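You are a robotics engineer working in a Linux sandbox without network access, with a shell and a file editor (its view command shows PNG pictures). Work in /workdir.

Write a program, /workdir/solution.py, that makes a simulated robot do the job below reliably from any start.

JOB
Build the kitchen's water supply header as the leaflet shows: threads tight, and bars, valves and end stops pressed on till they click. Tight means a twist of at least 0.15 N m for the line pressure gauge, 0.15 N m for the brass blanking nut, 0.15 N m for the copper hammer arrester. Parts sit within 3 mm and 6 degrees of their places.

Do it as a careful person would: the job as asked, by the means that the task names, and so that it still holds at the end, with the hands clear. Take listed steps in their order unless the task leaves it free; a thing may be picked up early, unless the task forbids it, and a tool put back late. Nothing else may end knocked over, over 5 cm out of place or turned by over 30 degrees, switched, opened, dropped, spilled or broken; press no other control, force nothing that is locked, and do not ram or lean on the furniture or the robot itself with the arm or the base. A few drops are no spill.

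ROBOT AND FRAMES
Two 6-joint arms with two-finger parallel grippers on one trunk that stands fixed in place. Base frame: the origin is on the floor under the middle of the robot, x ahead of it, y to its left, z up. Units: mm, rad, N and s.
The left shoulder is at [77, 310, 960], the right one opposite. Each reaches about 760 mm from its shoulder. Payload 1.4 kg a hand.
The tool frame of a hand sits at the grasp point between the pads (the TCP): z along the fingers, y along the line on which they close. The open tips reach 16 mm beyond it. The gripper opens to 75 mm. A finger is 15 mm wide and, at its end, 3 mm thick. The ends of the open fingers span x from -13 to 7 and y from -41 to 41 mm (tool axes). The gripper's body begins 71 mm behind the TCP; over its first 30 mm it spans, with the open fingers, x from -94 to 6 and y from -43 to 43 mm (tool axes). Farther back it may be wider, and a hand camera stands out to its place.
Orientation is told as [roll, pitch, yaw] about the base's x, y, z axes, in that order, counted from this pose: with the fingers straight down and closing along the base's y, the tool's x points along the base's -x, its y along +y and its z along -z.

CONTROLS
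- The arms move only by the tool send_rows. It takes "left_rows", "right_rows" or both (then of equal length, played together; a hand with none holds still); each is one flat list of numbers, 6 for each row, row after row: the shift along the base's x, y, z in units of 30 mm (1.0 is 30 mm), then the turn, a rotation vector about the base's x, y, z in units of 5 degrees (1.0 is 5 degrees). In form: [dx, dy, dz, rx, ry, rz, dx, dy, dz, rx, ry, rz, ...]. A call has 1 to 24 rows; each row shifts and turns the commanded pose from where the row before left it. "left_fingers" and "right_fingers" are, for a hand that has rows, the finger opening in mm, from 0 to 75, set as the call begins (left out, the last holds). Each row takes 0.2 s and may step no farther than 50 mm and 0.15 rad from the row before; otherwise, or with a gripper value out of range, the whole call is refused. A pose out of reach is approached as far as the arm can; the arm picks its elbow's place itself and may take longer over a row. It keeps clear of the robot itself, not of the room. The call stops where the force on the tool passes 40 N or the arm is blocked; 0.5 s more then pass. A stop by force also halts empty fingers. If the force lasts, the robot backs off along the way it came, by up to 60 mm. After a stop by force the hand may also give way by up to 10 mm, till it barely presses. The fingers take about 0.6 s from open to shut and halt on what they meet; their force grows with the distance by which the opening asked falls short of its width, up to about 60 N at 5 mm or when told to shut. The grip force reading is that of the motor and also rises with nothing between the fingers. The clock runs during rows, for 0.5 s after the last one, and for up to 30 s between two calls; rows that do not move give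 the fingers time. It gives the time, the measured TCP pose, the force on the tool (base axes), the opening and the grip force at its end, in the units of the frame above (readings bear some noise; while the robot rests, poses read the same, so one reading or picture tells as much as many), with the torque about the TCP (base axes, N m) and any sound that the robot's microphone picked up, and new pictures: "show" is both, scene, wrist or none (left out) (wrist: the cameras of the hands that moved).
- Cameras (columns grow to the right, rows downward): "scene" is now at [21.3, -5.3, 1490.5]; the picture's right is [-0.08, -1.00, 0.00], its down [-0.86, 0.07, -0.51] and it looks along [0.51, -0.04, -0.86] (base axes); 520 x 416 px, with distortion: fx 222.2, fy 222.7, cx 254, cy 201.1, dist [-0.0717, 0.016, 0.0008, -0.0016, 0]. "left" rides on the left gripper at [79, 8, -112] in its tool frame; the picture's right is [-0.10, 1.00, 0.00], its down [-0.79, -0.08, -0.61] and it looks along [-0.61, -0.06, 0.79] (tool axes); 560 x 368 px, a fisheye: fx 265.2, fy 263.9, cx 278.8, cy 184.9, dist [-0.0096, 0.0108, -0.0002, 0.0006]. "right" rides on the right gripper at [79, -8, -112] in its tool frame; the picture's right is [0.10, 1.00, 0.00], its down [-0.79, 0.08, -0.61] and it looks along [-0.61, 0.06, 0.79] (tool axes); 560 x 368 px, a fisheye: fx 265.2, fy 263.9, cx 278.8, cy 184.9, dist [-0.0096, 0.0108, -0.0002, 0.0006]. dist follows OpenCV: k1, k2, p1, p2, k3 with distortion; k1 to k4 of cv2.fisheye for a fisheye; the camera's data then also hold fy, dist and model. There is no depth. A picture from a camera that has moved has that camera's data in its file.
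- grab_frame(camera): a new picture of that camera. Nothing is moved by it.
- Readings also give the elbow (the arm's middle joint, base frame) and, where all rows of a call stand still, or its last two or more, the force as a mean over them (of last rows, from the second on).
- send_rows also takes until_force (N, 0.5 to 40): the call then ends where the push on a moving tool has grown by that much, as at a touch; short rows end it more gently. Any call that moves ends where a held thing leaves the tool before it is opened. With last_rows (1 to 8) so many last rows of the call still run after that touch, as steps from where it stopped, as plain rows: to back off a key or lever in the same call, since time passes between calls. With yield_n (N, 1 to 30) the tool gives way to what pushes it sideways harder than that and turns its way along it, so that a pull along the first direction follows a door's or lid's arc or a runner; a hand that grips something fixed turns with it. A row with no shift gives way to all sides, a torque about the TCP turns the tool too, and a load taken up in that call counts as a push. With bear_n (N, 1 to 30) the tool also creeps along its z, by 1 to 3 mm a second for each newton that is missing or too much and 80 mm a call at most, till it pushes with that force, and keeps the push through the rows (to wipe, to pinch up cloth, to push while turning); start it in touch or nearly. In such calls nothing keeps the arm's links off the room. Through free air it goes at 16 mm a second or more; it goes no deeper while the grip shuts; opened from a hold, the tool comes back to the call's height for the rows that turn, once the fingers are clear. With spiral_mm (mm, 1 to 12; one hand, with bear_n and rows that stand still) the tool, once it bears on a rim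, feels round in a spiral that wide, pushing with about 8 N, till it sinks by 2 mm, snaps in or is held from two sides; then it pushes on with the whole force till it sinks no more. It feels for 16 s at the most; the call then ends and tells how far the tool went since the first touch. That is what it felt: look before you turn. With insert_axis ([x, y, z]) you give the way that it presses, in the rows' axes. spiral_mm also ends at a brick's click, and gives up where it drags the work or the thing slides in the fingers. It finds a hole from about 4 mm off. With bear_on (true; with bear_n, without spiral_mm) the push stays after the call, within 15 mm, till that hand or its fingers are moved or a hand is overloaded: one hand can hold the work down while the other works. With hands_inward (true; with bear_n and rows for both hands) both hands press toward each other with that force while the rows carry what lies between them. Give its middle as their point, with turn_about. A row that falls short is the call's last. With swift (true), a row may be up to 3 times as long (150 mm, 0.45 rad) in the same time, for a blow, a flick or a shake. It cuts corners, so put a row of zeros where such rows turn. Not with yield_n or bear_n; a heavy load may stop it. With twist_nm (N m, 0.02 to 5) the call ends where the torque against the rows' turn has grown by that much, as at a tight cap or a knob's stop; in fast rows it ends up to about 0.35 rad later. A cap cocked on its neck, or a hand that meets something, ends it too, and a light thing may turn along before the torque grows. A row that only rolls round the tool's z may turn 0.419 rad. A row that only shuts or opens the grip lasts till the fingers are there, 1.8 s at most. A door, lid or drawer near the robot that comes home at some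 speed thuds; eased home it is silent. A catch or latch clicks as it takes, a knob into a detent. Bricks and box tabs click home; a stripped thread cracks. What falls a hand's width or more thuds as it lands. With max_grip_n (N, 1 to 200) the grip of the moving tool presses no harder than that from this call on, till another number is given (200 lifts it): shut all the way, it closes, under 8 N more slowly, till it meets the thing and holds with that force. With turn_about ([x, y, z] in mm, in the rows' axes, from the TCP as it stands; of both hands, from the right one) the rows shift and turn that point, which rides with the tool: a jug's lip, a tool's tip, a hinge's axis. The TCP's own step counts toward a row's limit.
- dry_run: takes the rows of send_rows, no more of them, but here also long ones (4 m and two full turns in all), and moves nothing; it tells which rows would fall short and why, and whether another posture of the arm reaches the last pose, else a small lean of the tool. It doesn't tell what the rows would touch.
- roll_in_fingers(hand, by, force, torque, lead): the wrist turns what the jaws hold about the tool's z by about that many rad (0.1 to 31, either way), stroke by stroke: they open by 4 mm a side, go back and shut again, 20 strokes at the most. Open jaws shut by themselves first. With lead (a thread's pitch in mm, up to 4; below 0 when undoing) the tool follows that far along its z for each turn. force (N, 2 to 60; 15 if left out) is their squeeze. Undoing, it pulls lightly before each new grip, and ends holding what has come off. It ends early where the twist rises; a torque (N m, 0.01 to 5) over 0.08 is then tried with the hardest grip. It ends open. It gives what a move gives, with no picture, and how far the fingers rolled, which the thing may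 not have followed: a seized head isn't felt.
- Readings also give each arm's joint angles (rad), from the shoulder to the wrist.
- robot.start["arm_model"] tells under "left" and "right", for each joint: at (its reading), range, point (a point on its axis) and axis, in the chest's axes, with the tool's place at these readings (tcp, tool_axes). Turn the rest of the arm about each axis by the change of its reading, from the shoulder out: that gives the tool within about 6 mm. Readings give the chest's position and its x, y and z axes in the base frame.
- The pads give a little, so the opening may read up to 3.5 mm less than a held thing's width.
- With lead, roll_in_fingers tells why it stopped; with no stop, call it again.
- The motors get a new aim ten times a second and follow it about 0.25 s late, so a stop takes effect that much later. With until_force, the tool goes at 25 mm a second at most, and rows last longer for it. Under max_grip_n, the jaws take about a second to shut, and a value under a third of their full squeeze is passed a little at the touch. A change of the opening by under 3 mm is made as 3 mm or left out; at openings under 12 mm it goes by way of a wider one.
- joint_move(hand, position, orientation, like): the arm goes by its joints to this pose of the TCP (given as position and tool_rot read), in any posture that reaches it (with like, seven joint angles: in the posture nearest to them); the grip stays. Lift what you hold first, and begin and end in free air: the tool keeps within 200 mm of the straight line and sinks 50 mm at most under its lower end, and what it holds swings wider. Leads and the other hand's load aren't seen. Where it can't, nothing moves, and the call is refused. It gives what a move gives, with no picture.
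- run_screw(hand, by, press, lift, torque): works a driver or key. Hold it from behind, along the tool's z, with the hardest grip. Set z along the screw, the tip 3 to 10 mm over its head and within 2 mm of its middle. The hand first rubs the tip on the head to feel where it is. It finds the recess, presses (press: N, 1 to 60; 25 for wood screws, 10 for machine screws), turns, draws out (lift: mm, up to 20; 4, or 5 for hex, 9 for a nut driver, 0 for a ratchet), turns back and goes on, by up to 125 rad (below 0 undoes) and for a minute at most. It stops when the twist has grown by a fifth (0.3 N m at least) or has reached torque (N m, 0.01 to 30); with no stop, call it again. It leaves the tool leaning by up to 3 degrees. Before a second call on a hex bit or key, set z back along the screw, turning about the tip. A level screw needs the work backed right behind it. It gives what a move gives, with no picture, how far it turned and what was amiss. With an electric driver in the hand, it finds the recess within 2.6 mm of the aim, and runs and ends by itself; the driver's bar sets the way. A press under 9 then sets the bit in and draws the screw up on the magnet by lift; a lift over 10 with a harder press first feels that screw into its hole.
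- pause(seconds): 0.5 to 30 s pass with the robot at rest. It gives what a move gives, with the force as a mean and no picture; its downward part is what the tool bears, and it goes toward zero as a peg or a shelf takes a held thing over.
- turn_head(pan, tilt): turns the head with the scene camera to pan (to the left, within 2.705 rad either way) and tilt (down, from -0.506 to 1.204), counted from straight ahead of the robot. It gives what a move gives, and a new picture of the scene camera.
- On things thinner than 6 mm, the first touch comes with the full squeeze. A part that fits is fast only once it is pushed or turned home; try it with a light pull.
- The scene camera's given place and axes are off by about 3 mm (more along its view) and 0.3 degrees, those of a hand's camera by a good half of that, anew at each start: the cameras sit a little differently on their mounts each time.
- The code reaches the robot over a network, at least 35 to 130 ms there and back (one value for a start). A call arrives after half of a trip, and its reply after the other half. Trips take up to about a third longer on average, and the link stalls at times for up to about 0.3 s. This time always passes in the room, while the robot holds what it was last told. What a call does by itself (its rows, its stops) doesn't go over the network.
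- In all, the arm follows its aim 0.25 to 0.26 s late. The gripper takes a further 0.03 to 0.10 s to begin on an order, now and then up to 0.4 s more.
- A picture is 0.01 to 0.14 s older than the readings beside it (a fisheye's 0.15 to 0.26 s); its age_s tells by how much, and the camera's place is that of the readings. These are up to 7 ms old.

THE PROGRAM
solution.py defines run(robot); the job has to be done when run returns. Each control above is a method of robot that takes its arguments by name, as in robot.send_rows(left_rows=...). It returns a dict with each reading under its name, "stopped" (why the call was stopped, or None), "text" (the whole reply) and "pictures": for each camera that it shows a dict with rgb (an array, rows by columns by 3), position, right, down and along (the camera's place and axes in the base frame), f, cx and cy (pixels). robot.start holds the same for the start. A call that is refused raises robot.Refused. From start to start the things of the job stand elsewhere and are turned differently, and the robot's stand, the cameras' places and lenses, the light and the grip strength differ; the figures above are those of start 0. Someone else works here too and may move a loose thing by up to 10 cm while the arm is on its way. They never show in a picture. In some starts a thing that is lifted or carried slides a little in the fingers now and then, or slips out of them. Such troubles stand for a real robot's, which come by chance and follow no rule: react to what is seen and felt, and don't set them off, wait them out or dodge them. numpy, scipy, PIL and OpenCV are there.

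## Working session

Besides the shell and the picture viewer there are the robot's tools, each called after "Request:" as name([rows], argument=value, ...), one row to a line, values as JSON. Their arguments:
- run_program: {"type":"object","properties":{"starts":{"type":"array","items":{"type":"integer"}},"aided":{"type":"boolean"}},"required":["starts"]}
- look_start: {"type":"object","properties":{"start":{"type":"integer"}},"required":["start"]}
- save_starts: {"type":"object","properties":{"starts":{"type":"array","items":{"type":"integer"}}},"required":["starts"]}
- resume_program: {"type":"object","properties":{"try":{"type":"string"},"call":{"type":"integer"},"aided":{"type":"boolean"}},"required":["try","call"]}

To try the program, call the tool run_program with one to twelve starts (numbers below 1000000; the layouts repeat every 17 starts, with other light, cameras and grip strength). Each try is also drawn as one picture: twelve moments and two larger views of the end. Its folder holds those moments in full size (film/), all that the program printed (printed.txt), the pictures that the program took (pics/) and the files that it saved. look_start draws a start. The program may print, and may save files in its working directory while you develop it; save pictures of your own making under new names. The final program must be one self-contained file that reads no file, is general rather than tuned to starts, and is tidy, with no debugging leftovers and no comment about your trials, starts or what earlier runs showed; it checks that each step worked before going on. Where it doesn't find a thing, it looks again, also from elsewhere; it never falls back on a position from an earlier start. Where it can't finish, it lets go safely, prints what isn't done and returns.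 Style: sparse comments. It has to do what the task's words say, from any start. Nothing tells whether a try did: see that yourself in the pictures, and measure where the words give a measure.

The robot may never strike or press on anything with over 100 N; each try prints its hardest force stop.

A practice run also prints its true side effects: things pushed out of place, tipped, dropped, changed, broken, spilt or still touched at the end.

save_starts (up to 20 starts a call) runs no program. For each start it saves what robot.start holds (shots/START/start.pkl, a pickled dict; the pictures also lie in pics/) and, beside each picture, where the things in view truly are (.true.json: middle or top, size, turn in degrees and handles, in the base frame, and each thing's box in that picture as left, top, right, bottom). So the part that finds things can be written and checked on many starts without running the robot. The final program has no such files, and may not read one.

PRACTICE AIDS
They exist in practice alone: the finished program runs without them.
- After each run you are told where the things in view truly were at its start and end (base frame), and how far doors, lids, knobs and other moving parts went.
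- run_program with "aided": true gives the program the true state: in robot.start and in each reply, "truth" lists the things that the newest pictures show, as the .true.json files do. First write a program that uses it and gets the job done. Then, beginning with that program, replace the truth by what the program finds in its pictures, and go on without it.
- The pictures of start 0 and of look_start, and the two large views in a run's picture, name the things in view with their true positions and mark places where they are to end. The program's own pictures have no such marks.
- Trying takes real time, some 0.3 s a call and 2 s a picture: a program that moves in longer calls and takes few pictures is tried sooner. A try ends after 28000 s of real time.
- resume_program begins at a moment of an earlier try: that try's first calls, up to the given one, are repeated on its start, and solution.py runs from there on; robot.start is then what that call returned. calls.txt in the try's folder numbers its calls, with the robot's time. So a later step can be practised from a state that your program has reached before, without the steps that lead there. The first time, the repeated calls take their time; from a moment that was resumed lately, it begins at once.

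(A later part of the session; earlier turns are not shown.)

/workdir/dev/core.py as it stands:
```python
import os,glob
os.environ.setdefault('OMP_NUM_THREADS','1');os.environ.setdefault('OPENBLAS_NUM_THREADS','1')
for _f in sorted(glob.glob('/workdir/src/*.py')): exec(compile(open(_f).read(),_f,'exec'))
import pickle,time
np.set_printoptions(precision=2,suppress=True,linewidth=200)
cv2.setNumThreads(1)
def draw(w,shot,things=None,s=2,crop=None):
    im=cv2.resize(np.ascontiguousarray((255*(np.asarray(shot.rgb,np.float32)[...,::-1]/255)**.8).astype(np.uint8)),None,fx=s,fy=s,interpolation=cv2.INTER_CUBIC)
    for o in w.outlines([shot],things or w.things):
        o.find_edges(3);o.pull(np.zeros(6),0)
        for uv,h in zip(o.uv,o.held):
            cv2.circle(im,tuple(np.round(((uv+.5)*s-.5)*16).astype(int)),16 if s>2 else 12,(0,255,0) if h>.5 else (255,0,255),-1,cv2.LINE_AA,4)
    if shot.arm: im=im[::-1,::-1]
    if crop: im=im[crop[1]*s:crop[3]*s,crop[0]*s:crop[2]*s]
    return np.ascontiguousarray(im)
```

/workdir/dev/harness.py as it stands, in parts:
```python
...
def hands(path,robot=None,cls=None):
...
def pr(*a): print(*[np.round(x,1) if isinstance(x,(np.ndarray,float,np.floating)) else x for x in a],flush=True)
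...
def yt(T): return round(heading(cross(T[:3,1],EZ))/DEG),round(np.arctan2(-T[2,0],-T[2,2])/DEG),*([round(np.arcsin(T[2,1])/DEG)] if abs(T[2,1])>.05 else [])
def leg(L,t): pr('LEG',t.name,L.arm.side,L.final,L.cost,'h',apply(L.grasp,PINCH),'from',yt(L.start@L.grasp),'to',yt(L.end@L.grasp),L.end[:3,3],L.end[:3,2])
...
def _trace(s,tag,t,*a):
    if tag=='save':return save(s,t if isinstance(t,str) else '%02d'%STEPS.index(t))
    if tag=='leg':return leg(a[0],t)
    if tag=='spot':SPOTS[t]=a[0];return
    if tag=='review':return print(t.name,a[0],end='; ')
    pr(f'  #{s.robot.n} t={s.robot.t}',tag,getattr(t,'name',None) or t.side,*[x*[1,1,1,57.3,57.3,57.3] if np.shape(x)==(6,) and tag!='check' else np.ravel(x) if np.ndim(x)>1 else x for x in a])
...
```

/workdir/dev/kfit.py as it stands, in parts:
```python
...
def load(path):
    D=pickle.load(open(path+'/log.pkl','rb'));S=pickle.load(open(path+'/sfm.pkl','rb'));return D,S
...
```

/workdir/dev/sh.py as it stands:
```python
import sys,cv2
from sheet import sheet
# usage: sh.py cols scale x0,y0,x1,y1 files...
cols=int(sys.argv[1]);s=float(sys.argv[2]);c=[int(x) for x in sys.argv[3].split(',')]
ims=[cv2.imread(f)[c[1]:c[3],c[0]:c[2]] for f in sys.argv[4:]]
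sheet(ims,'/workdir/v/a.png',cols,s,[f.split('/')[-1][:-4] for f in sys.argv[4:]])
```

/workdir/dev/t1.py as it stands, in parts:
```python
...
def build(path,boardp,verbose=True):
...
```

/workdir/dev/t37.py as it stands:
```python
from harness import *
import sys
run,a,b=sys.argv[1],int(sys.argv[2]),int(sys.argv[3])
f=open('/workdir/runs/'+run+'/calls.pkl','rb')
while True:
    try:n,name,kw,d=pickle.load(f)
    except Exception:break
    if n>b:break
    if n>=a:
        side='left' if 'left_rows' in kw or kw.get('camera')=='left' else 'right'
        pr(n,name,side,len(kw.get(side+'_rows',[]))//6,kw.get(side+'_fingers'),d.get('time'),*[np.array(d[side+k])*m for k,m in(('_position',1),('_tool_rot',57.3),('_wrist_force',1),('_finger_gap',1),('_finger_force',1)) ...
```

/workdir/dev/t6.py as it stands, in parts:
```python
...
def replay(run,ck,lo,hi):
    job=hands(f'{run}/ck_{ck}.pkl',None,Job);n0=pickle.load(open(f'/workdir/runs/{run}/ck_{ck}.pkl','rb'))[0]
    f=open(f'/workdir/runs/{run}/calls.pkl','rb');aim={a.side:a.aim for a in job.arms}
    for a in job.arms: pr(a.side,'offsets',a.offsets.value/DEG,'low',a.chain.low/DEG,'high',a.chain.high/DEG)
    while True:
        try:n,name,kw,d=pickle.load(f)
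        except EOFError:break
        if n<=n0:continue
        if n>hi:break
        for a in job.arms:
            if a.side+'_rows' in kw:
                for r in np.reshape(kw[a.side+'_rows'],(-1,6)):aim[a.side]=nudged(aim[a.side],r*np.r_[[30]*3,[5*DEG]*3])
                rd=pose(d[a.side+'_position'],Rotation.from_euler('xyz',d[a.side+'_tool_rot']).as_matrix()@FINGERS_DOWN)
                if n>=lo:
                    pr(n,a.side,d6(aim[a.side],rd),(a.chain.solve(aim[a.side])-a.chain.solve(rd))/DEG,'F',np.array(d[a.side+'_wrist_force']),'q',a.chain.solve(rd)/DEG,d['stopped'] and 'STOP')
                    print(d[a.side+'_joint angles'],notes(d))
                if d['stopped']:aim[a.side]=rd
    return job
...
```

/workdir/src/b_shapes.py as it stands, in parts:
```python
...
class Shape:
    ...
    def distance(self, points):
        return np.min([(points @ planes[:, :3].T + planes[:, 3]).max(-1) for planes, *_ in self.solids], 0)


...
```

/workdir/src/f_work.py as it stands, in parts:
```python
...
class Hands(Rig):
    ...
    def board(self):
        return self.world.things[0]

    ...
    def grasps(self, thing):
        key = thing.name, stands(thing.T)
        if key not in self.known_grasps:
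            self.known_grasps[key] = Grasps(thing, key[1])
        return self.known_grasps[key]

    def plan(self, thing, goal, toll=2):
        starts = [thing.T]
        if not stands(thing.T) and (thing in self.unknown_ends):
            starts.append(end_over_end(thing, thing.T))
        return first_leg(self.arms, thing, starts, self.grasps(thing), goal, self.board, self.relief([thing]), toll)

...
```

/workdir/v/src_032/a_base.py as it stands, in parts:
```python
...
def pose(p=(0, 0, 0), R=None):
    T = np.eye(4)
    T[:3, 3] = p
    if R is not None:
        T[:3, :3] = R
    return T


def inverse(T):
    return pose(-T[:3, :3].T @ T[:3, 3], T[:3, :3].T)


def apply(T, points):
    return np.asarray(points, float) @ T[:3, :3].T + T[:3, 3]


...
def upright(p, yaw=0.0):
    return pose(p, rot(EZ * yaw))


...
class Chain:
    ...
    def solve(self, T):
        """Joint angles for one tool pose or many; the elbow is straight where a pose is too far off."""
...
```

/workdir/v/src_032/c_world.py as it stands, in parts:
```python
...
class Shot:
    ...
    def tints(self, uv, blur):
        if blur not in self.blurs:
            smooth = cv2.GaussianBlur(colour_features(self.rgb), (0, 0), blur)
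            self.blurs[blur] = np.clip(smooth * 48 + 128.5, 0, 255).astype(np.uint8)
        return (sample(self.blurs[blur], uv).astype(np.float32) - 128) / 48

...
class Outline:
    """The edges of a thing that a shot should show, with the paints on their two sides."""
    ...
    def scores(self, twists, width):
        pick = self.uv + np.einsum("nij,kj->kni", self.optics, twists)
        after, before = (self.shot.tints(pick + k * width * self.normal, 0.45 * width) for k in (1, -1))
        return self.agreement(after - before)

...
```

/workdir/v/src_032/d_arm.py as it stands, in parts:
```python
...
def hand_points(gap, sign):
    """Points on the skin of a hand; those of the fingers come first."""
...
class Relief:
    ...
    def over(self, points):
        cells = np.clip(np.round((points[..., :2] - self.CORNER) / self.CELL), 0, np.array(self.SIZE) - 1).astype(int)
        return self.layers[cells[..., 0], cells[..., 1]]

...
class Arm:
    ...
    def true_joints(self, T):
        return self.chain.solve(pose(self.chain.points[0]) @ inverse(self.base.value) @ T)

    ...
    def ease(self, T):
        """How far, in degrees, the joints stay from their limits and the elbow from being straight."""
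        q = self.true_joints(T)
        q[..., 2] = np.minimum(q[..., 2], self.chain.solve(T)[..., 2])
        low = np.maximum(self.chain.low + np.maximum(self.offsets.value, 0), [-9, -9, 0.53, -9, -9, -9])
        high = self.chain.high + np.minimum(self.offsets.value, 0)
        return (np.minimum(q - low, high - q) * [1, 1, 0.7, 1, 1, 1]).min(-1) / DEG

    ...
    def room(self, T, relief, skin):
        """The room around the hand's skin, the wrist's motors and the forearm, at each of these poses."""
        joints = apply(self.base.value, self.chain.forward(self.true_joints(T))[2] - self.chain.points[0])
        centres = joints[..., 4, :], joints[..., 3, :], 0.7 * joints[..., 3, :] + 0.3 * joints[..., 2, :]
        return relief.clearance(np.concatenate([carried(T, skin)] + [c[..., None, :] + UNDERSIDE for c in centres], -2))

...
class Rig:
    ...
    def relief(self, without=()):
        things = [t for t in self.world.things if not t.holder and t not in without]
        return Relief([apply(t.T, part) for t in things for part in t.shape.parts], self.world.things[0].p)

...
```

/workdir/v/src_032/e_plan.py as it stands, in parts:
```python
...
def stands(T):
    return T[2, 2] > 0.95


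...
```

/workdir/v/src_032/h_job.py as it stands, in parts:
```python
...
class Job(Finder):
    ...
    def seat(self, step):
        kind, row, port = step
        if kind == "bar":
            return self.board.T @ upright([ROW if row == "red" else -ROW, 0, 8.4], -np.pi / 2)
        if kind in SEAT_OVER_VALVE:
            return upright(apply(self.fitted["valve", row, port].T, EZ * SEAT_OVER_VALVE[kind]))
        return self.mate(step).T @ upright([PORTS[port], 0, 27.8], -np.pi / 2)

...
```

```bash
cd /workdir && cp -r src v/src_035; cat dev/t33.py | head -50; ls runs/035_start142/film; cat dev/mock.py
```

```text
from harness import *
import core
Hands.trace=lambda *a:None;Hands.shown=lambda *a:None
run,ck=sys.argv[1:3]
class Replay:
    class Refused(Exception):pass
    def __init__(s,path):s.f=open(path,'rb');pickle.load(s.f);s.n=0
    def __getattr__(s,name):
        def f(**kw):
            s.n,nm,k,r=pickle.load(s.f);assert nm==name,(s.n,nm,name)
            for p in r['pictures'].values():p['rgb']=cv2.imdecode(p.pop('png'),1)
            s.truth=r.get('truth') or s.__dict__.get('truth');return r
        return f
job=hands(ck);job.robot=Replay(f'/workdir/runs/{run}/calls.pkl')
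init=Sighting.__init__
def init2(s,o,tw):
    s.near=[]
    for d in (0.5,1.0,2.0):o.pull(tw,d);s.near.append(o.held.sum())
    init(s,o,tw)
Sighting.__init__=init2
spot=Job.spot;rows=[];rng=np.random.default_rng(1)
def probe(s,shot,thing,doubts):
    w=s.world;frame=thing.frame;holder=thing.holder
    if len(doubts)>1 and thing.kind in('pipe','stop') and (holder or thing not in s.fitted.values()):
      T0=frame.value;W0=thing.T
      for case in ('none','drop','pivot') if holder else ('none','shift'):
        state=(list(w.unknowns),w.info,w.away,w.covariance,w.random);w.random=rng
        if case=='drop':frame.value=shifted(T0,EZ*rng.uniform(1.5,5)@holder.T[:3,:3])
        if case=='pivot':frame.value=pose(PINCH,rot(EY*rng.choice([-1,1])*rng.uniform(3,8)*DEG))@pose(-PINCH)@T0
        if case=='shift':frame.value=shifted(T0,rot(EZ*rng.uniform(0,7))@EX*rng.uniform(2,6))
        out=[]
        for level,doubt in enumerate(doubts):
            thing.frame=frame;s.rehome(thing,holder,doubt)
            F=w.match([shot],[thing],(6,3,1.5) if level else (3,1.5))
            if not F:break
            W=shot.camera()[0]@F[0].T
            out.append([quality(F),*(np.array(F[0].near)/(F[0].count+4)),norm((W[:3,3]-W0[:3,3])[:2]),abs(W[2,3]-W0[2,3])])
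        else:rows.append((run,s.robot.n,thing.kind,bool(holder),case,np.array(out)))
        frame.value=T0;thing.frame=frame;w.unknowns,w.info,w.away,w.covariance,w.random=state
    return spot(s,shot,thing,doubts)
Job.spot=probe
try:job.build()
except (AssertionError,EOFError) as e:print('diverged',repr(e))
print(len(rows),job.robot.n);pickle.dump(rows,open(f'/tmp/{run}.pkl','wb'))
00_0s.png
01_37s.png
02_79s.png
03_134s.png
04_192s.png
05_270s.png
06_377s.png
07_520s.png
08_716s.png
09_764s.png
10_866s.png
11_961s.png
"""Smoke test: a robot that follows its aim exactly, pictures that always agree."""
from harness import *
class Mock:
    class Refused(Exception):pass
    def __init__(s,job):s.job=job;s.n=0;s.t=0;s.aim={a:a.aim for a in job.arms};s.gap={a:a.gap for a in job.arms}
    def send_rows(s,**k):
        s.n+=1;r=dict(text='',stopped=None)
        for a in s.job.arms:
            if a.side+'_rows' in k:
                rows=np.reshape(k[a.side+'_rows'],(-1,6));assert 0<len(rows)<=24;s.t+=.2*len(rows)+.6
                for x in rows*np.r_[[30]*3,[5*DEG]*3]:s.aim[a]=nudged(s.aim[a],x)
                if a.side+'_fingers' in k:s.gap[a]=k[a.side+'_fingers'] or WIDTHS[min(job.parts,key=lambda t:norm(apply(t.T,t.shape.middle)-a.T[:3,3])).kind]
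                if a.wrench[2]<-13 and a.load and a.load.kind!='pipe':r['text']='heard: snap'
                T=s.aim[a]
                if a.wrench[2]<0 and a.wrench[2]>=-4.5 and a.load and a.load.kind=='bar':T=s.aim[a]
                r.update({a.side+'_position':T[:3,3],a.side+'_tool_rot':Rotation.from_matrix(T[:3,:3]@FINGERS_DOWN).as_euler('xyz'),a.side+'_finger_gap':s.gap[a],a.side+'_wrist_force':np.zeros(3),a.side+'_ft_torque':[0,0,.6]})
        return r
job=hands(sys.argv[1]);job.robot=Mock(job);job.parts=[t for t in job.world.things if t.kind not in FLATS];job.fitted={}
blank=pickle.load(open('/workdir/shots/0/start.pkl','rb'))['pictures']
def shoot(s,arm):
    s.robot.n+=1;s.robot.t+=1.1;return Shot({**blank[arm.side],'rgb':np.zeros((368,560,3),np.uint8)},arm.mount,arm,{a:a.stance for a in s.arms})
Job.shoot=shoot;sp=Job.spot
Job.spot=lambda s,*a:sp(s,*a) or True
Hands.shown=lambda *a:None
tr=Hands.trace
Hands.trace=lambda s,tag,*a:None if tag in('save','turn') else tr(s,tag,*a)
ip=Job.in_place;Job.in_place=lambda s,*a:ip(s,*a) or True
tq=Arm.torques;Arm.torques=lambda s,J,T,w:0*tq(s,J,T,0*w);Arm.SAG=Arm.SAG*0
de=Job.descend;cnt=[0]
def descend(s,arm,T):
    cnt[0]+=1;de(s,arm,shifted(T,-EZ*(7 if cnt[0]%3 else -1)))
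Job.descend=descend
job.build()
```

```bash
cd /workdir/dev && cat >> harness.py <<'E'
class Replay:
    class Refused(Exception):pass
    def __init__(s,run,n=0,hook=None):
        s.f=open(f'/workdir/runs/{run}/calls.pkl','rb');s.n=-1;s.t=0;s.hook=hook;s.truth=None
        while s.n<n:s.n=pickle.load(s.f)[0]
    def __getattr__(s,name):
        def f(**kw):
            if s.hook:s.hook(s.n)
            s.n,nm,k,r=pickle.load(s.f);assert nm==name,(s.n,nm,name);s.t=r.get('time',s.t)
            for p in r['pictures'].values():p['rgb']=cv2.imdecode(p.pop('png'),1)
            s.truth=r.get('truth') or s.truth;return r
        return f
def replay(run,ck,hook=None):
    n,_=pickle.load(open(f'/workdir/runs/{run}/ck_{ck}.pkl','rb'));job=hands(f'{run}/ck_{ck}.pkl');job.robot=Replay(run,n,hook and (lambda n:hook(job,n)))
    Hands.shown=lambda *a:None;Hands.trace=lambda s,tag,*a:None if tag=='save' else _trace(s,tag,*a)
    return job
E
cat > t38.py <<'E'
from harness import *
def hook(job,n):
    if n>=419:
        a=job.right;P=apply(a.T,hand_points(a.gap,a.sign))
        pr(n,'TCP',a.T[:3,3],'pinch',apply(a.T,PINCH),yt(a.T),'ease',a.ease(a.T),'q',a.q/DEG,'strain',(a.chain.solve(a.aim)-a.q)/DEG)
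        for t in job.world.things:
            d=t.shape.distance(apply(inverse(t.T),P))
            if d.min()<12:pr('    ',t.name,d.min(),hand_points(a.gap,a.sign)[d.argmin()],P[d.argmin()])
    if n==425:sys.exit()
job=replay('035_start142','04',hook)
cr=Arm.creep
def creep(s,T,*a,**k):pr('creep to',T[:3,3],apply(T,PINCH),s.ease(T),s.true_joints(T)/DEG);return cr(s,T,*a,**k)
Arm.creep=creep
job.build()
E
python3 t38.py | cut -c1-220
```

```text
LEG red valve right False 9.8 h [-0.8  2.3 59.2] from (10, -4) to (70, 68) [434.8 158.7 739.3] [0. 0. 1.]
  #417 t=733.8 bearings right 39 68 209
  #417 t=733.8 lever red valve 0.0 21.0 21.0
the red valve has to be taken another way
LEG red valve right False 8.9 h [-0.8  2.3 56.8] from (8, -4, -5) to (70, 68) [434.8 158.7 739.3] [0. 0. 1.]
  #419 t=739.6 lever red valve -4.0 17.8 17.8
419 TCP [ 378.5 -319.4  780.6] pinch [ 378.8 -320.   772.5] (8, -6, -5) ease 44.8 q [  0.5  35.1 106.7  39.5  95.7  -4.9] strain [-0.  -5.6 -1.3  5.6 -0.1 -0. ]
     blue valve 8.0 [-64.  -16.2 -40. ] [ 447.3 -323.1  815.3]
     blue pipe 2.4 [-84.   36.2 -52. ] [ 460.7 -267.5  820.9]
     red valve 3.0 [-4.  16.2 16. ] [ 378.8 -304.4  762.9]
creep to [ 379.6 -319.5  773.6] [ 380.  -320.2  765.5] 46.3 [  0.8  37.3 106.7  41.7  95.6  -6.9]
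420 TCP [ 386.3 -318.9  781.9] pinch [ 386.9 -319.5  773.8] (8, -4, -5) ease 45.9 q [  0.6  35.1 106.5  38.2  95.5  -4.9] strain [ 0.   1.2  0.6 -0.5  0.3  0.1]
     blue valve 11.5 [-64.  -16.2 -40. ] [ 454.  -322.6  818.7]
     blue pipe 1.5 [-84.   36.2 -52. ] [ 467.2 -267.1  824.9]
     red valve 2.6 [ 7.  16.2 16. ] [ 376.3 -305.3  765. ]
421 TCP [ 385.8 -318.9  780.8] pinch [ 386.4 -319.5  772.8] (8, -4, -5) ease 46.3 q [  0.6  35.1 106.8  37.8  95.5  -4.9] strain [-0.2  1.3  0.5 -0.2  0.4  0. ]
     blue valve 10.6 [-64.  -16.2 -40. ] [ 453.5 -322.6  817.8]
     blue pipe 1.3 [-84.   36.2 -52. ] [ 466.6 -267.1  824. ]
     red valve 2.5 [ 1.5 16.2 16. ] [ 381.2 -304.6  763.6]
422 TCP [ 387.1 -318.9  780.4] pinch [ 387.8 -319.5  772.4] (8, -3, -5) ease 46.6 q [  0.5  35.1 106.8  37.5  95.6  -4.9] strain [-0.1  1.3  0.5  0.3  0.3  0. ]
     blue valve 10.5 [-64.  -16.2 -40. ] [ 454.6 -322.6  817.8]
     blue pipe 1.6 [-84.   36.2 -52. ] [ 467.7 -267.1  824. ]
     red valve 2.4 [ 7.  16.2 16. ] [ 377.2 -305.3  763.5]
423 TCP [ 386.6 -319.5  780.1] pinch [ 387.2 -320.1  772.1] (8, -4, -5) ease 46.4 q [  0.3  35.2 106.7  37.7  95.5  -5. ] strain [-0.   1.2  0.6  0.3  0.4  0.1]
     blue valve 9.9 [-64.  -16.2 -40. ] [ 454.2 -323.2  817.2]
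     blue pipe 2.1 [-84.   36.2 -52. ] [ 467.4 -267.7  823.4]
     red valve 1.9 [ 7.  16.2 16. ] [ 376.6 -305.9  763.3]
424 TCP [ 387.3 -318.9  779.4] pinch [ 387.9 -319.6  771.4] (8, -3, -5) ease 46.7 q [  0.6  35.3 106.8  37.4  95.5  -4.9] strain [0.  1.2 0.5 0.6 0.4 0.1]
     blue valve 9.5 [-64.  -16.2 -40. ] [ 454.8 -322.8  816.8]
     blue pipe 2.0 [-84.   36.2 -52. ] [ 468.  -267.3  823. ]
     red valve 2.3 [ 7.  16.2 16. ] [ 377.4 -305.4  762.5]
the red valve isn't in the fingers
425 TCP [ 375.7 -319.7  768.6] pinch [ 376.  -320.3  760.6] (8, -6, -5) ease 46.6 q [  0.6  37.  107.6  37.5  95.8  -5. ] strain [-0.  -0.6 -0.3  0.4  0.1  0.2]
     tray 3.4 [-4.  3. 16.] [ 377.7 -317.7  752.1]
     blue valve 2.7 [-64. -17. -40.] [ 445.  -324.   802.8]
     red pipe 8.2 [-27.  45. -71.] [ 402.6 -264.8  832.3]
     blue pipe 0.9 [-94.  45. -71.] [ 468.7 -255.9  825.1]
```

```bash
cd /workdir && for f in runs/03[0-5]*/log.txt; do awk -v f=$f '/ lever /{if($(NF-1)>$NF+4)print f,$0}' $f; done | cut -c1-140; echo; cat runs/03[0-5]*/log.txt | awk '/ lever /{print int($(NF-1)/2)*2}' | sort -n | uniq -c | tr '\n' ';'; echo; for f in runs/03[0-5]*/log.txt; do grep -B2 "check .* valve" $f | grep " lever " | awk '{printf "%s/%s ",$(NF-1),$NF}'; echo; done; cd runs/035_start146; python3 ../../dev/sh.py 3 0.9 230,150,900,736 ov_0390_right.jpg ov_0413_right.jpg ov_0426_right.jpg ov_0429_left.jpg ov_0436_left.jpg ov_0450_left.jpg
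```

```text
runs/030_start102/log.txt   #422 t=720.7 lever red valve -28.0 16.5 8.0
runs/030_start111/log.txt   #437 t=739.5 lever red valve -20.0 10.2 -2.1
runs/030_start114/log.txt   #423 t=757.2 lever red valve -24.0 17.2 9.8
runs/030_start114/log.txt   #481 t=880.2 lever red valve -24.0 13.4 8.9
runs/030_start114/log.txt   #576 t=1047.9 lever blue valve -16.0 11.6 1.2
runs/030_start116/log.txt   #493 t=799.8 lever red valve -16.0 15.1 8.7
runs/030_start21/log.txt   #404 t=723.8 lever red valve 36.0 14.3 6.2
runs/030_start21/log.txt   #411 t=738.8 lever red valve -20.0 21.4 1.7
runs/030_start21/log.txt   #493 t=871.4 lever blue valve -8.0 6.5 2.0
runs/030_start22/log.txt   #373 t=688.3 lever red valve -32.0 6.6 0
runs/030_start22/log.txt   #525 t=974.5 lever blue valve -44.0 15.1 -5.0
runs/030_start22/log.txt   #539 t=1015.5 lever blue valve -24.0 19.1 13.9
runs/030_start22/log.txt   #550 t=1028.0 lever blue valve -8.0 22.8 15.7
runs/030_start22/log.txt   #617 t=1165.5 lever blue valve -24.0 15.5 8.3
runs/030_start22/log.txt   #621 t=1183.0 lever blue valve 36.0 10.1 1.1
runs/030_start22/log.txt   #637 t=1217.7 lever blue valve 8.0 18.0 12.3
runs/031_start123/log.txt   #502 t=880.7 lever blue valve -16.0 11.2 0
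runs/031_start123/log.txt   #516 t=903.7 lever blue valve -12.0 7.2 0
runs/031_start125/log.txt   #503 t=954.4 lever blue valve -36.0 15.5 9.2
runs/031_start131/log.txt   #386 t=719.3 lever red valve -48.0 17.1 8.1
runs/031_start131/log.txt   #398 t=743.6 lever red valve -8.0 7.4 3.3
runs/031_start131/log.txt   #504 t=947.2 lever red valve -8.0 22.5 17.1
runs/031_start131/log.txt   #599 t=1131.2 lever blue valve -8.0 20.1 10.4
runs/035_start140/log.txt   #399 t=744.6 lever red valve -48.0 11.1 4.3
runs/035_start140/log.txt   #405 t=758.0 lever red valve 44.0 18.4 10.2
runs/035_start146/log.txt   #390 t=676.3 lever red valve -40.0 6.0 1.0
runs/035_start146/log.txt   #393 t=686.3 lever red valve 32.0 16.4 -2.0
runs/035_start146/log.txt   #413 t=722.8 lever red valve 32.0 5.8 1.2
runs/035_start146/log.txt   #426 t=746.1 lever red valve 32.0 4.3 0.1
runs/035_start146/log.txt   #436 t=770.0 lever red valve 20.0 5.7 -3.6
runs/035_start148/log.txt   #381 t=673.6 lever red valve 8.0 14.7 8.5
runs/035_start148/log.txt   #397 t=709.4 lever red valve 8.0 19.9 15.0
runs/035_start150/log.txt   #616 t=1016.8 lever red valve 8.0 20.6 14.7

      1 -2;     10 0;     12 2;      9 4;     13 6;     23 8;     65 10;    105 12;    218 14;    133 16;     71 18;     60 20;     31 22;      9 24;      1 26;      1 28;
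14.2/14.2 14.0/14.0 16.8/16.8 15.1/15.1 23.8/23.8 
15.2/15.2 15.7/15.7 18.6/18.6 14.8/14.8 13.7/13.7 
20.6/20.6 19.8/19.8 14.6/14.6 19.6/19.6 16.5/16.5 14.9/14.9 
9.0/9.0 14.9/14.9 22.2/22.2 18.2/18.2 14.8/14.8 14.0/14.0 
19.5/19.5 17.1/17.1 14.7/14.7 22.3/22.3 18.6/18.6 15.4/15.4 16.6/16.6 
21.5/21.5 21.0/21.0 16.5/16.5 15.4/15.4 20.5/20.5 
13.6/13.6 15.1/15.1 15.4/15.4 14.2/14.2 22.0/22.0 
15.4/15.4 20.6/20.6 20.0/20.0 17.7/17.7 9.7/9.7 10.4/10.4 
18.5/18.5 18.2/18.2 15.6/15.6 11.8/11.8 21.2/21.2 
17.2/17.2 20.8/20.8 17.2/17.2 16.2/16.2 18.6/18.6 
11.1/11.1 14.7/14.7 17.0/17.0 14.9/14.9 12.7/12.7 
18.8/18.8 21.4/21.4 17.6/17.6 16.5/16.5 13.9/13.9 
20.9/20.9 13.8/13.8 15.6/15.6 14.0/14.0 14.9/14.9 
14.4/14.4 19.2/19.2 18.9/18.9 13.0/13.0 12.1/12.1 
16.7/16.7 16.4/16.4 15.4/15.4 16.6/16.6 15.1/15.1 14.3/14.3 
16.5/16.5 20.2/20.2 15.3/15.3 17.6/17.6 15.3/15.3 13.1/13.1 



19.7/19.7 10.1/10.1 15.7/15.7 14.8/14.8 16.0/16.0 
15.3/15.3 21.0/21.0 19.2/19.2 20.6/20.6 13.5/13.5 
16.3/16.3 15.4/15.4 20.1/20.1 14.5/14.5 12.2/12.2 
21.6/21.6 
15.1/15.1 12.5/12.5 21.4/21.4 16.6/16.6 12.0/12.0 
15.1/15.1 -3.9/-5.6 18.2/18.2 17.6/17.6 14.3/14.3 
9.5/9.5 14.9/14.9 14.8/14.8 17.1/17.1 15.5/15.5 13.2/13.2 
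16.3/16.3 20.6/20.6 20.0/20.0 16.7/16.7 16.0/16.0 13.8/13.8 
```

View /workdir/v/a.png

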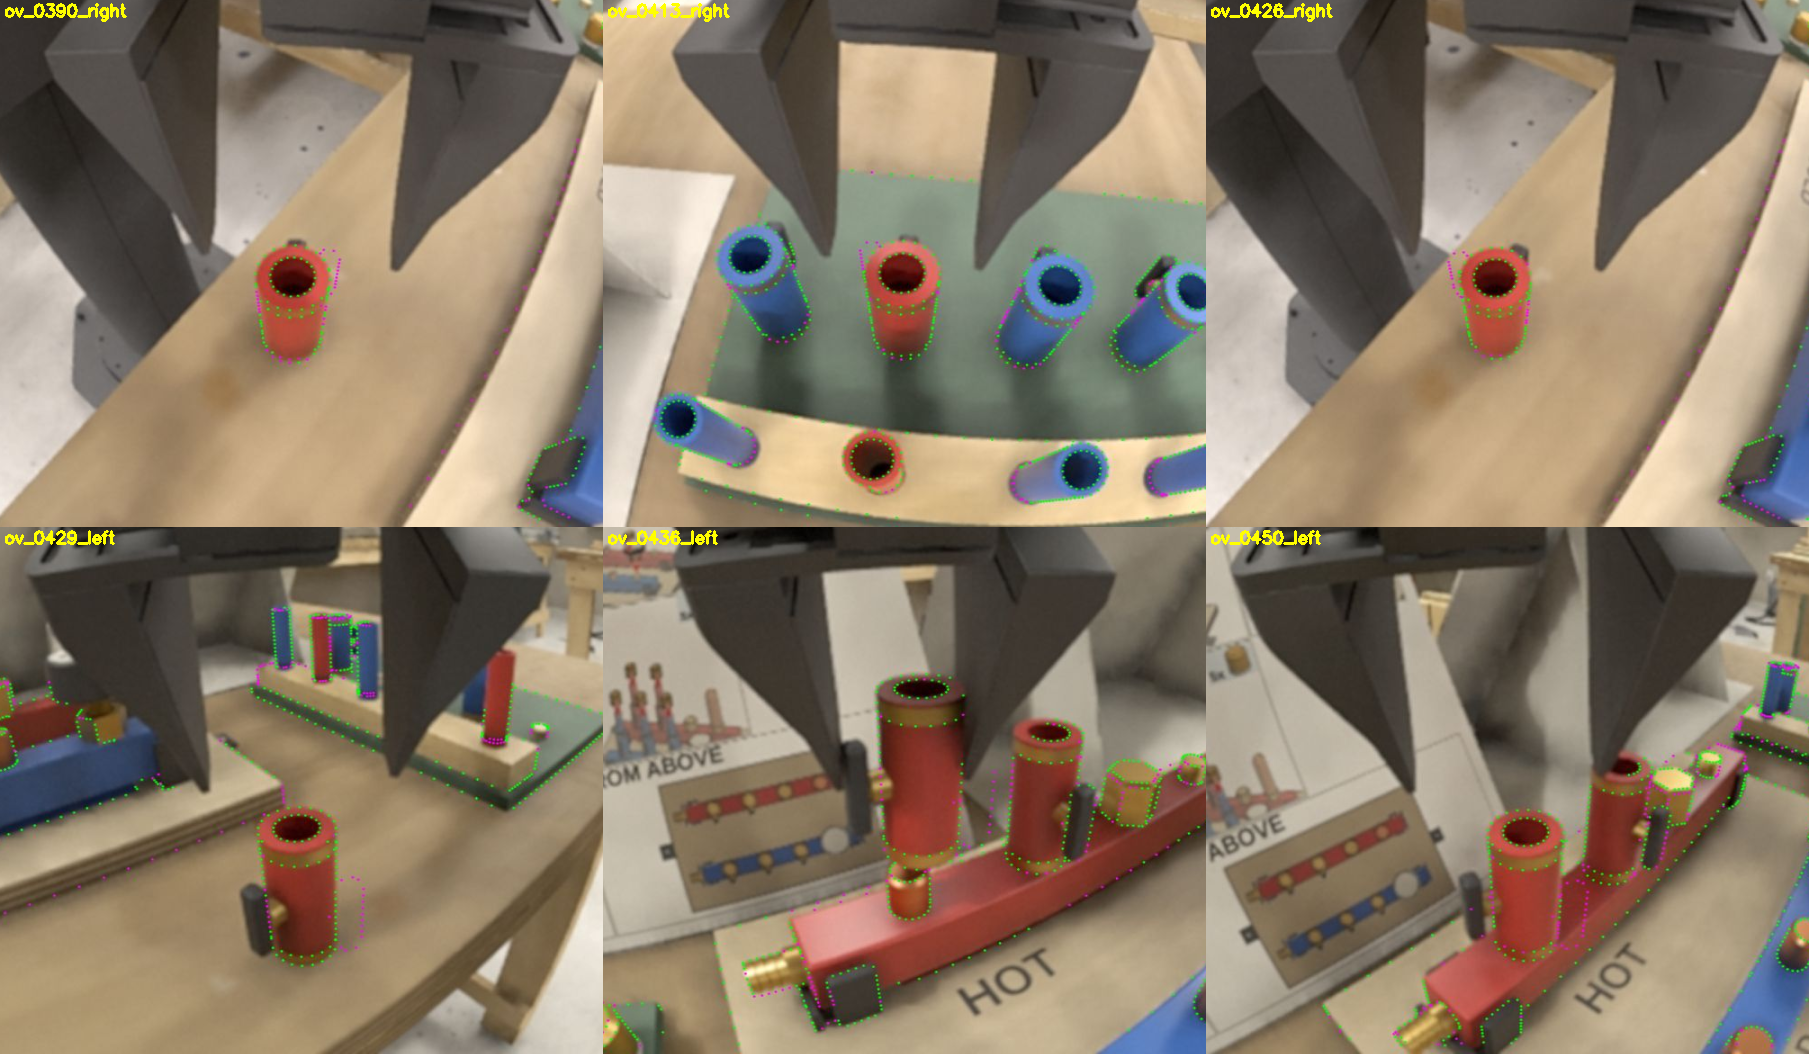

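```bash
cd /workdir/runs/035_start141 && ls pics | tail -8; python3 - <<'E'
import cv2,numpy as np,glob
fs=sorted(glob.glob('pics/77*_left.png'))[-2:]
ims=[cv2.resize(cv2.imread(f)[::-1,::-1],None,fx=1.5,fy=1.5) for f in fs]
cv2.imwrite('/workdir/v/a.png',np.hstack(ims))
E
cd /workdir/dev; python3 t37.py 035_start141 759 766 | cut -c1-200
```

```text
827_left.json
827_left.png
829_left.json
829_left.png
831_left.json
831_left.png
833_left.json
833_left.png
759 grab_frame left 0 None None 
760 send_rows left 6 None 1347.9 [496.9 325.8 773.1] [ -0.9 -32.9  60.4] [0.1 0.6 1.5] 42.7 0.1 []
761 send_rows left 1 0.0 1349.4 [497.1 325.6 772.6] [ -1.1 -33.   60.6] [-1.1 -0.9  0.4] 23.6 57.4 []
762 send_rows left 2 None 1350.5 [498.2 326.  789.7] [ -1.5 -33.2  60.9] [ 0.4  1.6 -2.6] 23.6 58.1 []
763 send_rows left 17 None 1354.2 [559.4 177.7 955.1] [ -3.4 -32.8   5.3] [-0.2 -1.   0.1] 0.0 44.7 ['heard: thud']
764 send_rows left 1 0.0 1355.0 [559.3 177.7 954.9] [ -3.4 -32.7   5.3] [-0.2 -0.2  0.5] 0.0 43.9 []
765 send_rows left 1 10.0 1355.8 [559.3 177.5 954.9] [ -3.4 -32.8   5.3] [ 0.4 -0.2  0.4] 10.0 0.1 []
766 send_rows left 4 None 1357.2 [559.2 176.8 981.2] [ -3.5 -32.8   5.2] [-2.3  1.5 -1. ] 10.0 0.0 []Traceback (most recent call last):
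  File "<stdin>", line 4, in <module>
    return _nx.concatenate(arrs, 1, dtype=dtype, casting=casting)
           ~~~~~~~~~~~~~~~^^^^^^^^^^^^^^^^^^^^^^^^^^^^^^^^^^^^^^^
ValueError: need at least one array to concatenate
```

View /workdir/v/a.png

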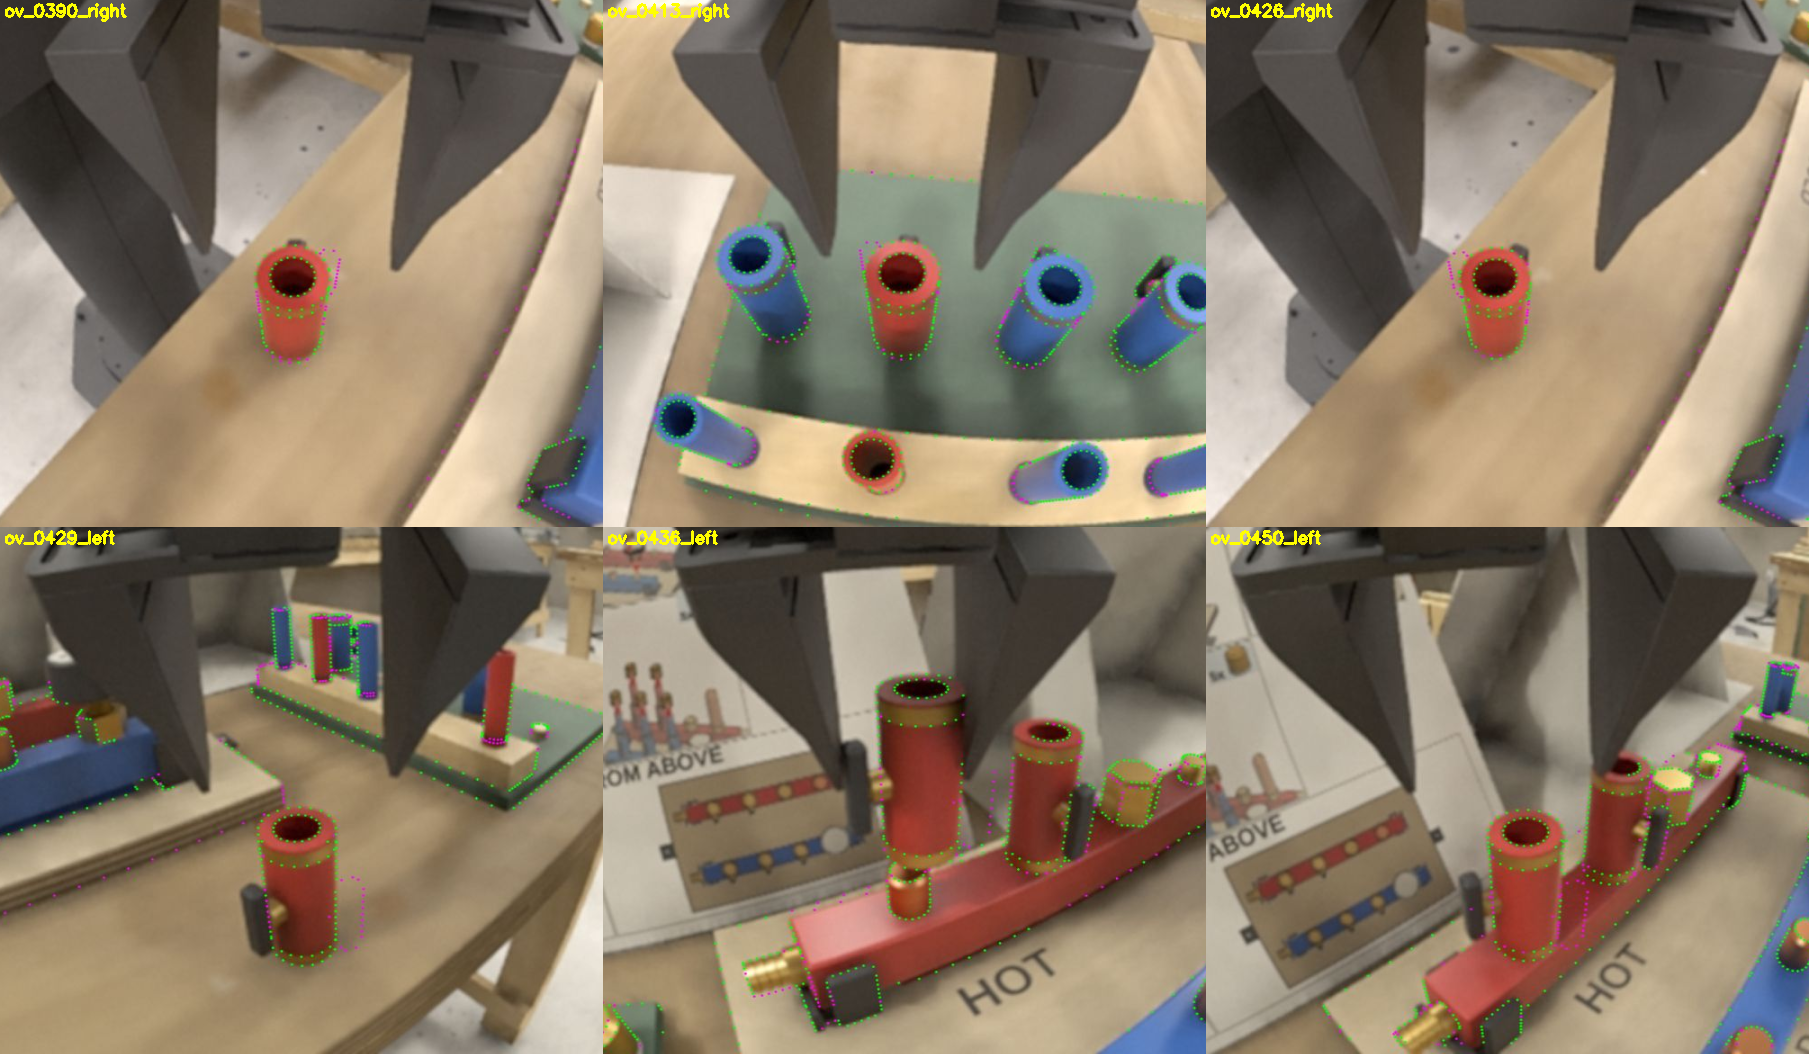

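```bash
cd /workdir/runs/035_start141 && python3 - <<'E'
import cv2,numpy as np,glob
fs=sorted(glob.glob('pics/8*_left.png'))[-4:]
ims=[cv2.resize(cv2.imread(f)[::-1,::-1],None,fx=1.4,fy=1.4) for f in fs]
cv2.imwrite('/workdir/v/a.png',np.vstack([np.hstack(ims[:2]),np.hstack(ims[2:])]))
E
```

```text
(no output)
```

View /workdir/v/a.png

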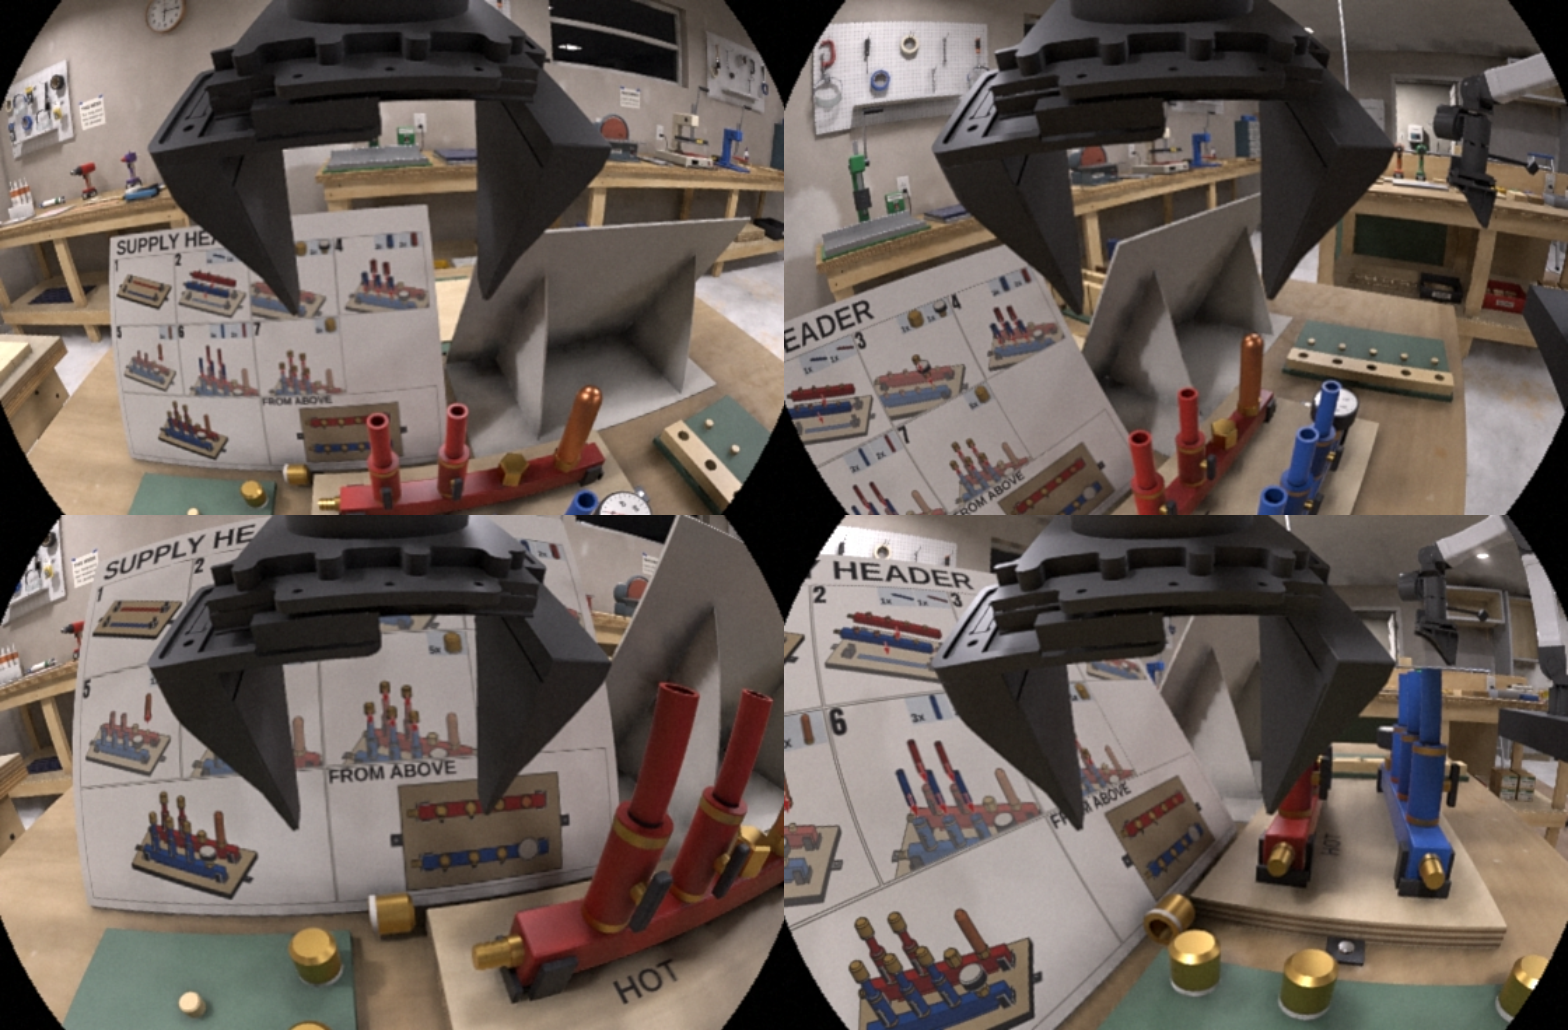

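```bash
cd /workdir/dev && cat > t39.py <<'E'
from harness import *
job=replay('035_start141','14')
def fetch(s,thing,step,f=Job.fetch):
    if s.robot.n<774:return f(s,thing,step)
    r=s.robot;s.robot=None;s.known_grasps={};pickle.dump((774,s),open('/workdir/v/ck141.pkl','wb'));sys.exit()
Job.fetch=fetch
job.build()
E
python3 t39.py | tail -2 | cut -c1-200
cat > t40.py <<'E'
from harness import *
import core
job=hands('/workdir/v/ck141.pkl');step=STEPS[15]
t=[t for t in job.parts if t.kind=='stop' and not stands(t.T)][0]
pr(job.board.p,t.p,t.T[:3,2],[x.p.round() for x in job.parts if x.kind=='stop'])
L=job.plan(t,job.seat(step));leg(L,t)
for x in job.parts:
    if x.kind=='stop' and x is not t:job.world.things.remove(x)
L=job.plan(t,job.seat(step));leg(L,t)
G=job.grasps(t);tools=t.T@G.poses;tilt=np.arccos(-tools[...,2,2]);lean=abs(tools[...,2,1]);ok=(tilt<76*DEG)&(lean<.45)&np.isfinite(G.base)
a=job.left;R=job.relief([t])
for n,i in zip(*np.nonzero(ok)):
    T=tools[n,i];e=a.ease(T)
    if e>0:
        P=apply(T,hand_points(G.widths[n]+7,1));c=np.minimum(P[:,2:]-R.over(P),R.ROOMS).max(-1)
        if c.min()>-12:pr(yt(T),G.widths[n],'ease',e,a.ease(pose(EZ*35)@T),'room',a.room(T,R,hand_points(G.widths[n]+7,1)),c.min(),P[c.argmin()])
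E
python3 t40.py | cut -c1-200 | head -50
```

```text
  #770 t=1361.8 examine stop [555.1 187.9 927.2] [0. 0. 1.] 1 24 -7 0
  #774 t=1368.7 examine stop [645.2 308.  748.7] [ 0. -1.  0.] 7 71 51 33
[535.5 104.  757.1] [643.4 308.5 751.5] [ 0. -1.  0.] [array([383., 332., 749.]), array([439., 334., 749.]), array([643., 308., 751.]), array([551., 337., 749.]), array([607., 339., 749.])]
LEG stop left True inf h [ 0.  0. 13.] from (-98, 98, -86) to (0, -180) [585.5 133.8 887. ] [0. 0. 1.]
LEG stop left True inf h [ 0.  0. 13.] from (-98, 98, -86) to (0, -180) [585.5 133.8 887. ] [0. 0. 1.]
(0, 44) 25.9 ease 37.5 37.1 room -11.7 -11.7 [639.8 274.5 745.5]
(0, 34) 25.9 ease 26.3 25.2 room -10.2 -10.2 [677.4 333.  850.9]
(0, 44) 25.9 ease 38.2 37.7 room -9.2 -9.2 [637.4 274.5 748. ]
(0, 54) 25.9 ease 46.6 46.7 room -10.2 -10.2 [638.2 274.5 747. ]
```

```bash
cd /workdir/dev && nproc; free -g | head -2; cat > t41.py <<'E'
from harness import *
run=sys.argv[1];job=replay(run,'stock');Hands.trace=lambda *a:None
rows=[];creeps=[]
fl=Job.find_lever
def probe(s,shot,thing):
    T,scenery,out=thing.frame.value,s.world.scenery(shot),[]
    for spin in np.arange(90)*4*DEG:
        thing.frame.value=T@upright(0,spin);o=Outline(shot,thing,scenery,2)
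        side=(o.paints==PAINT['black']);black=side.any(0)
        if not black.any():out.append(np.zeros((0,4)));continue
        tint=shot.tints((o.uv+2.5*o.normal*(side[1]*1.-side[0])[:,None])[None],.45*2.5)[0]
        out.append(np.c_[o.scores(np.zeros((1,6)),2.5)[0],tint][black])
    thing.frame.value=T;rows.append((run,s.robot.n,bool(thing.holder),stands(thing.T),out));return fl(s,shot,thing)
Job.find_lever=probe
cr=Arm.creep
def creep(s,T,mm=.8,tries=4,point=np.zeros(3)):
    ok=cr(s,T,mm,tries,point)
    creeps.append((run,job.robot.n,mm,ok,(apply(T,point)-apply(s.T,point)),(apply(T,point)-apply(s.T,point))@T[:3,:3],s.force.copy()));return ok
Arm.creep=creep
try:job.build()
except (AssertionError,EOFError,Trouble) as e:print('diverged',repr(e))
print(run,len(rows),job.robot.n);pickle.dump((rows,creeps),open(f'/workdir/v/lev_{run}.pkl','wb'))
E
time (ls ../runs | grep ^035 | xargs -P4 -n1 timeout 550 python3 t41.py 2>&1 | grep -E "^035|diverged|Error" | cut -c1-200)
```

```text
2
               total        used        free      shared  buff/cache   available
Mem:               3           0           3           0           0           3
diverged Trouble("the valve at port 1 of the red bar won't go on")
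035_start142 6 536
035_start140 23 793
035_start136 25 933
diverged Trouble("the stop at port 2 of the red bar won't go on")
035_start141 29 774
035_start145 29 978
035_start146 29 872
035_start148 45 934
035_start150 45 1084
real	4m32.382s
user	8m38.604s
sys	0m11.230s
```

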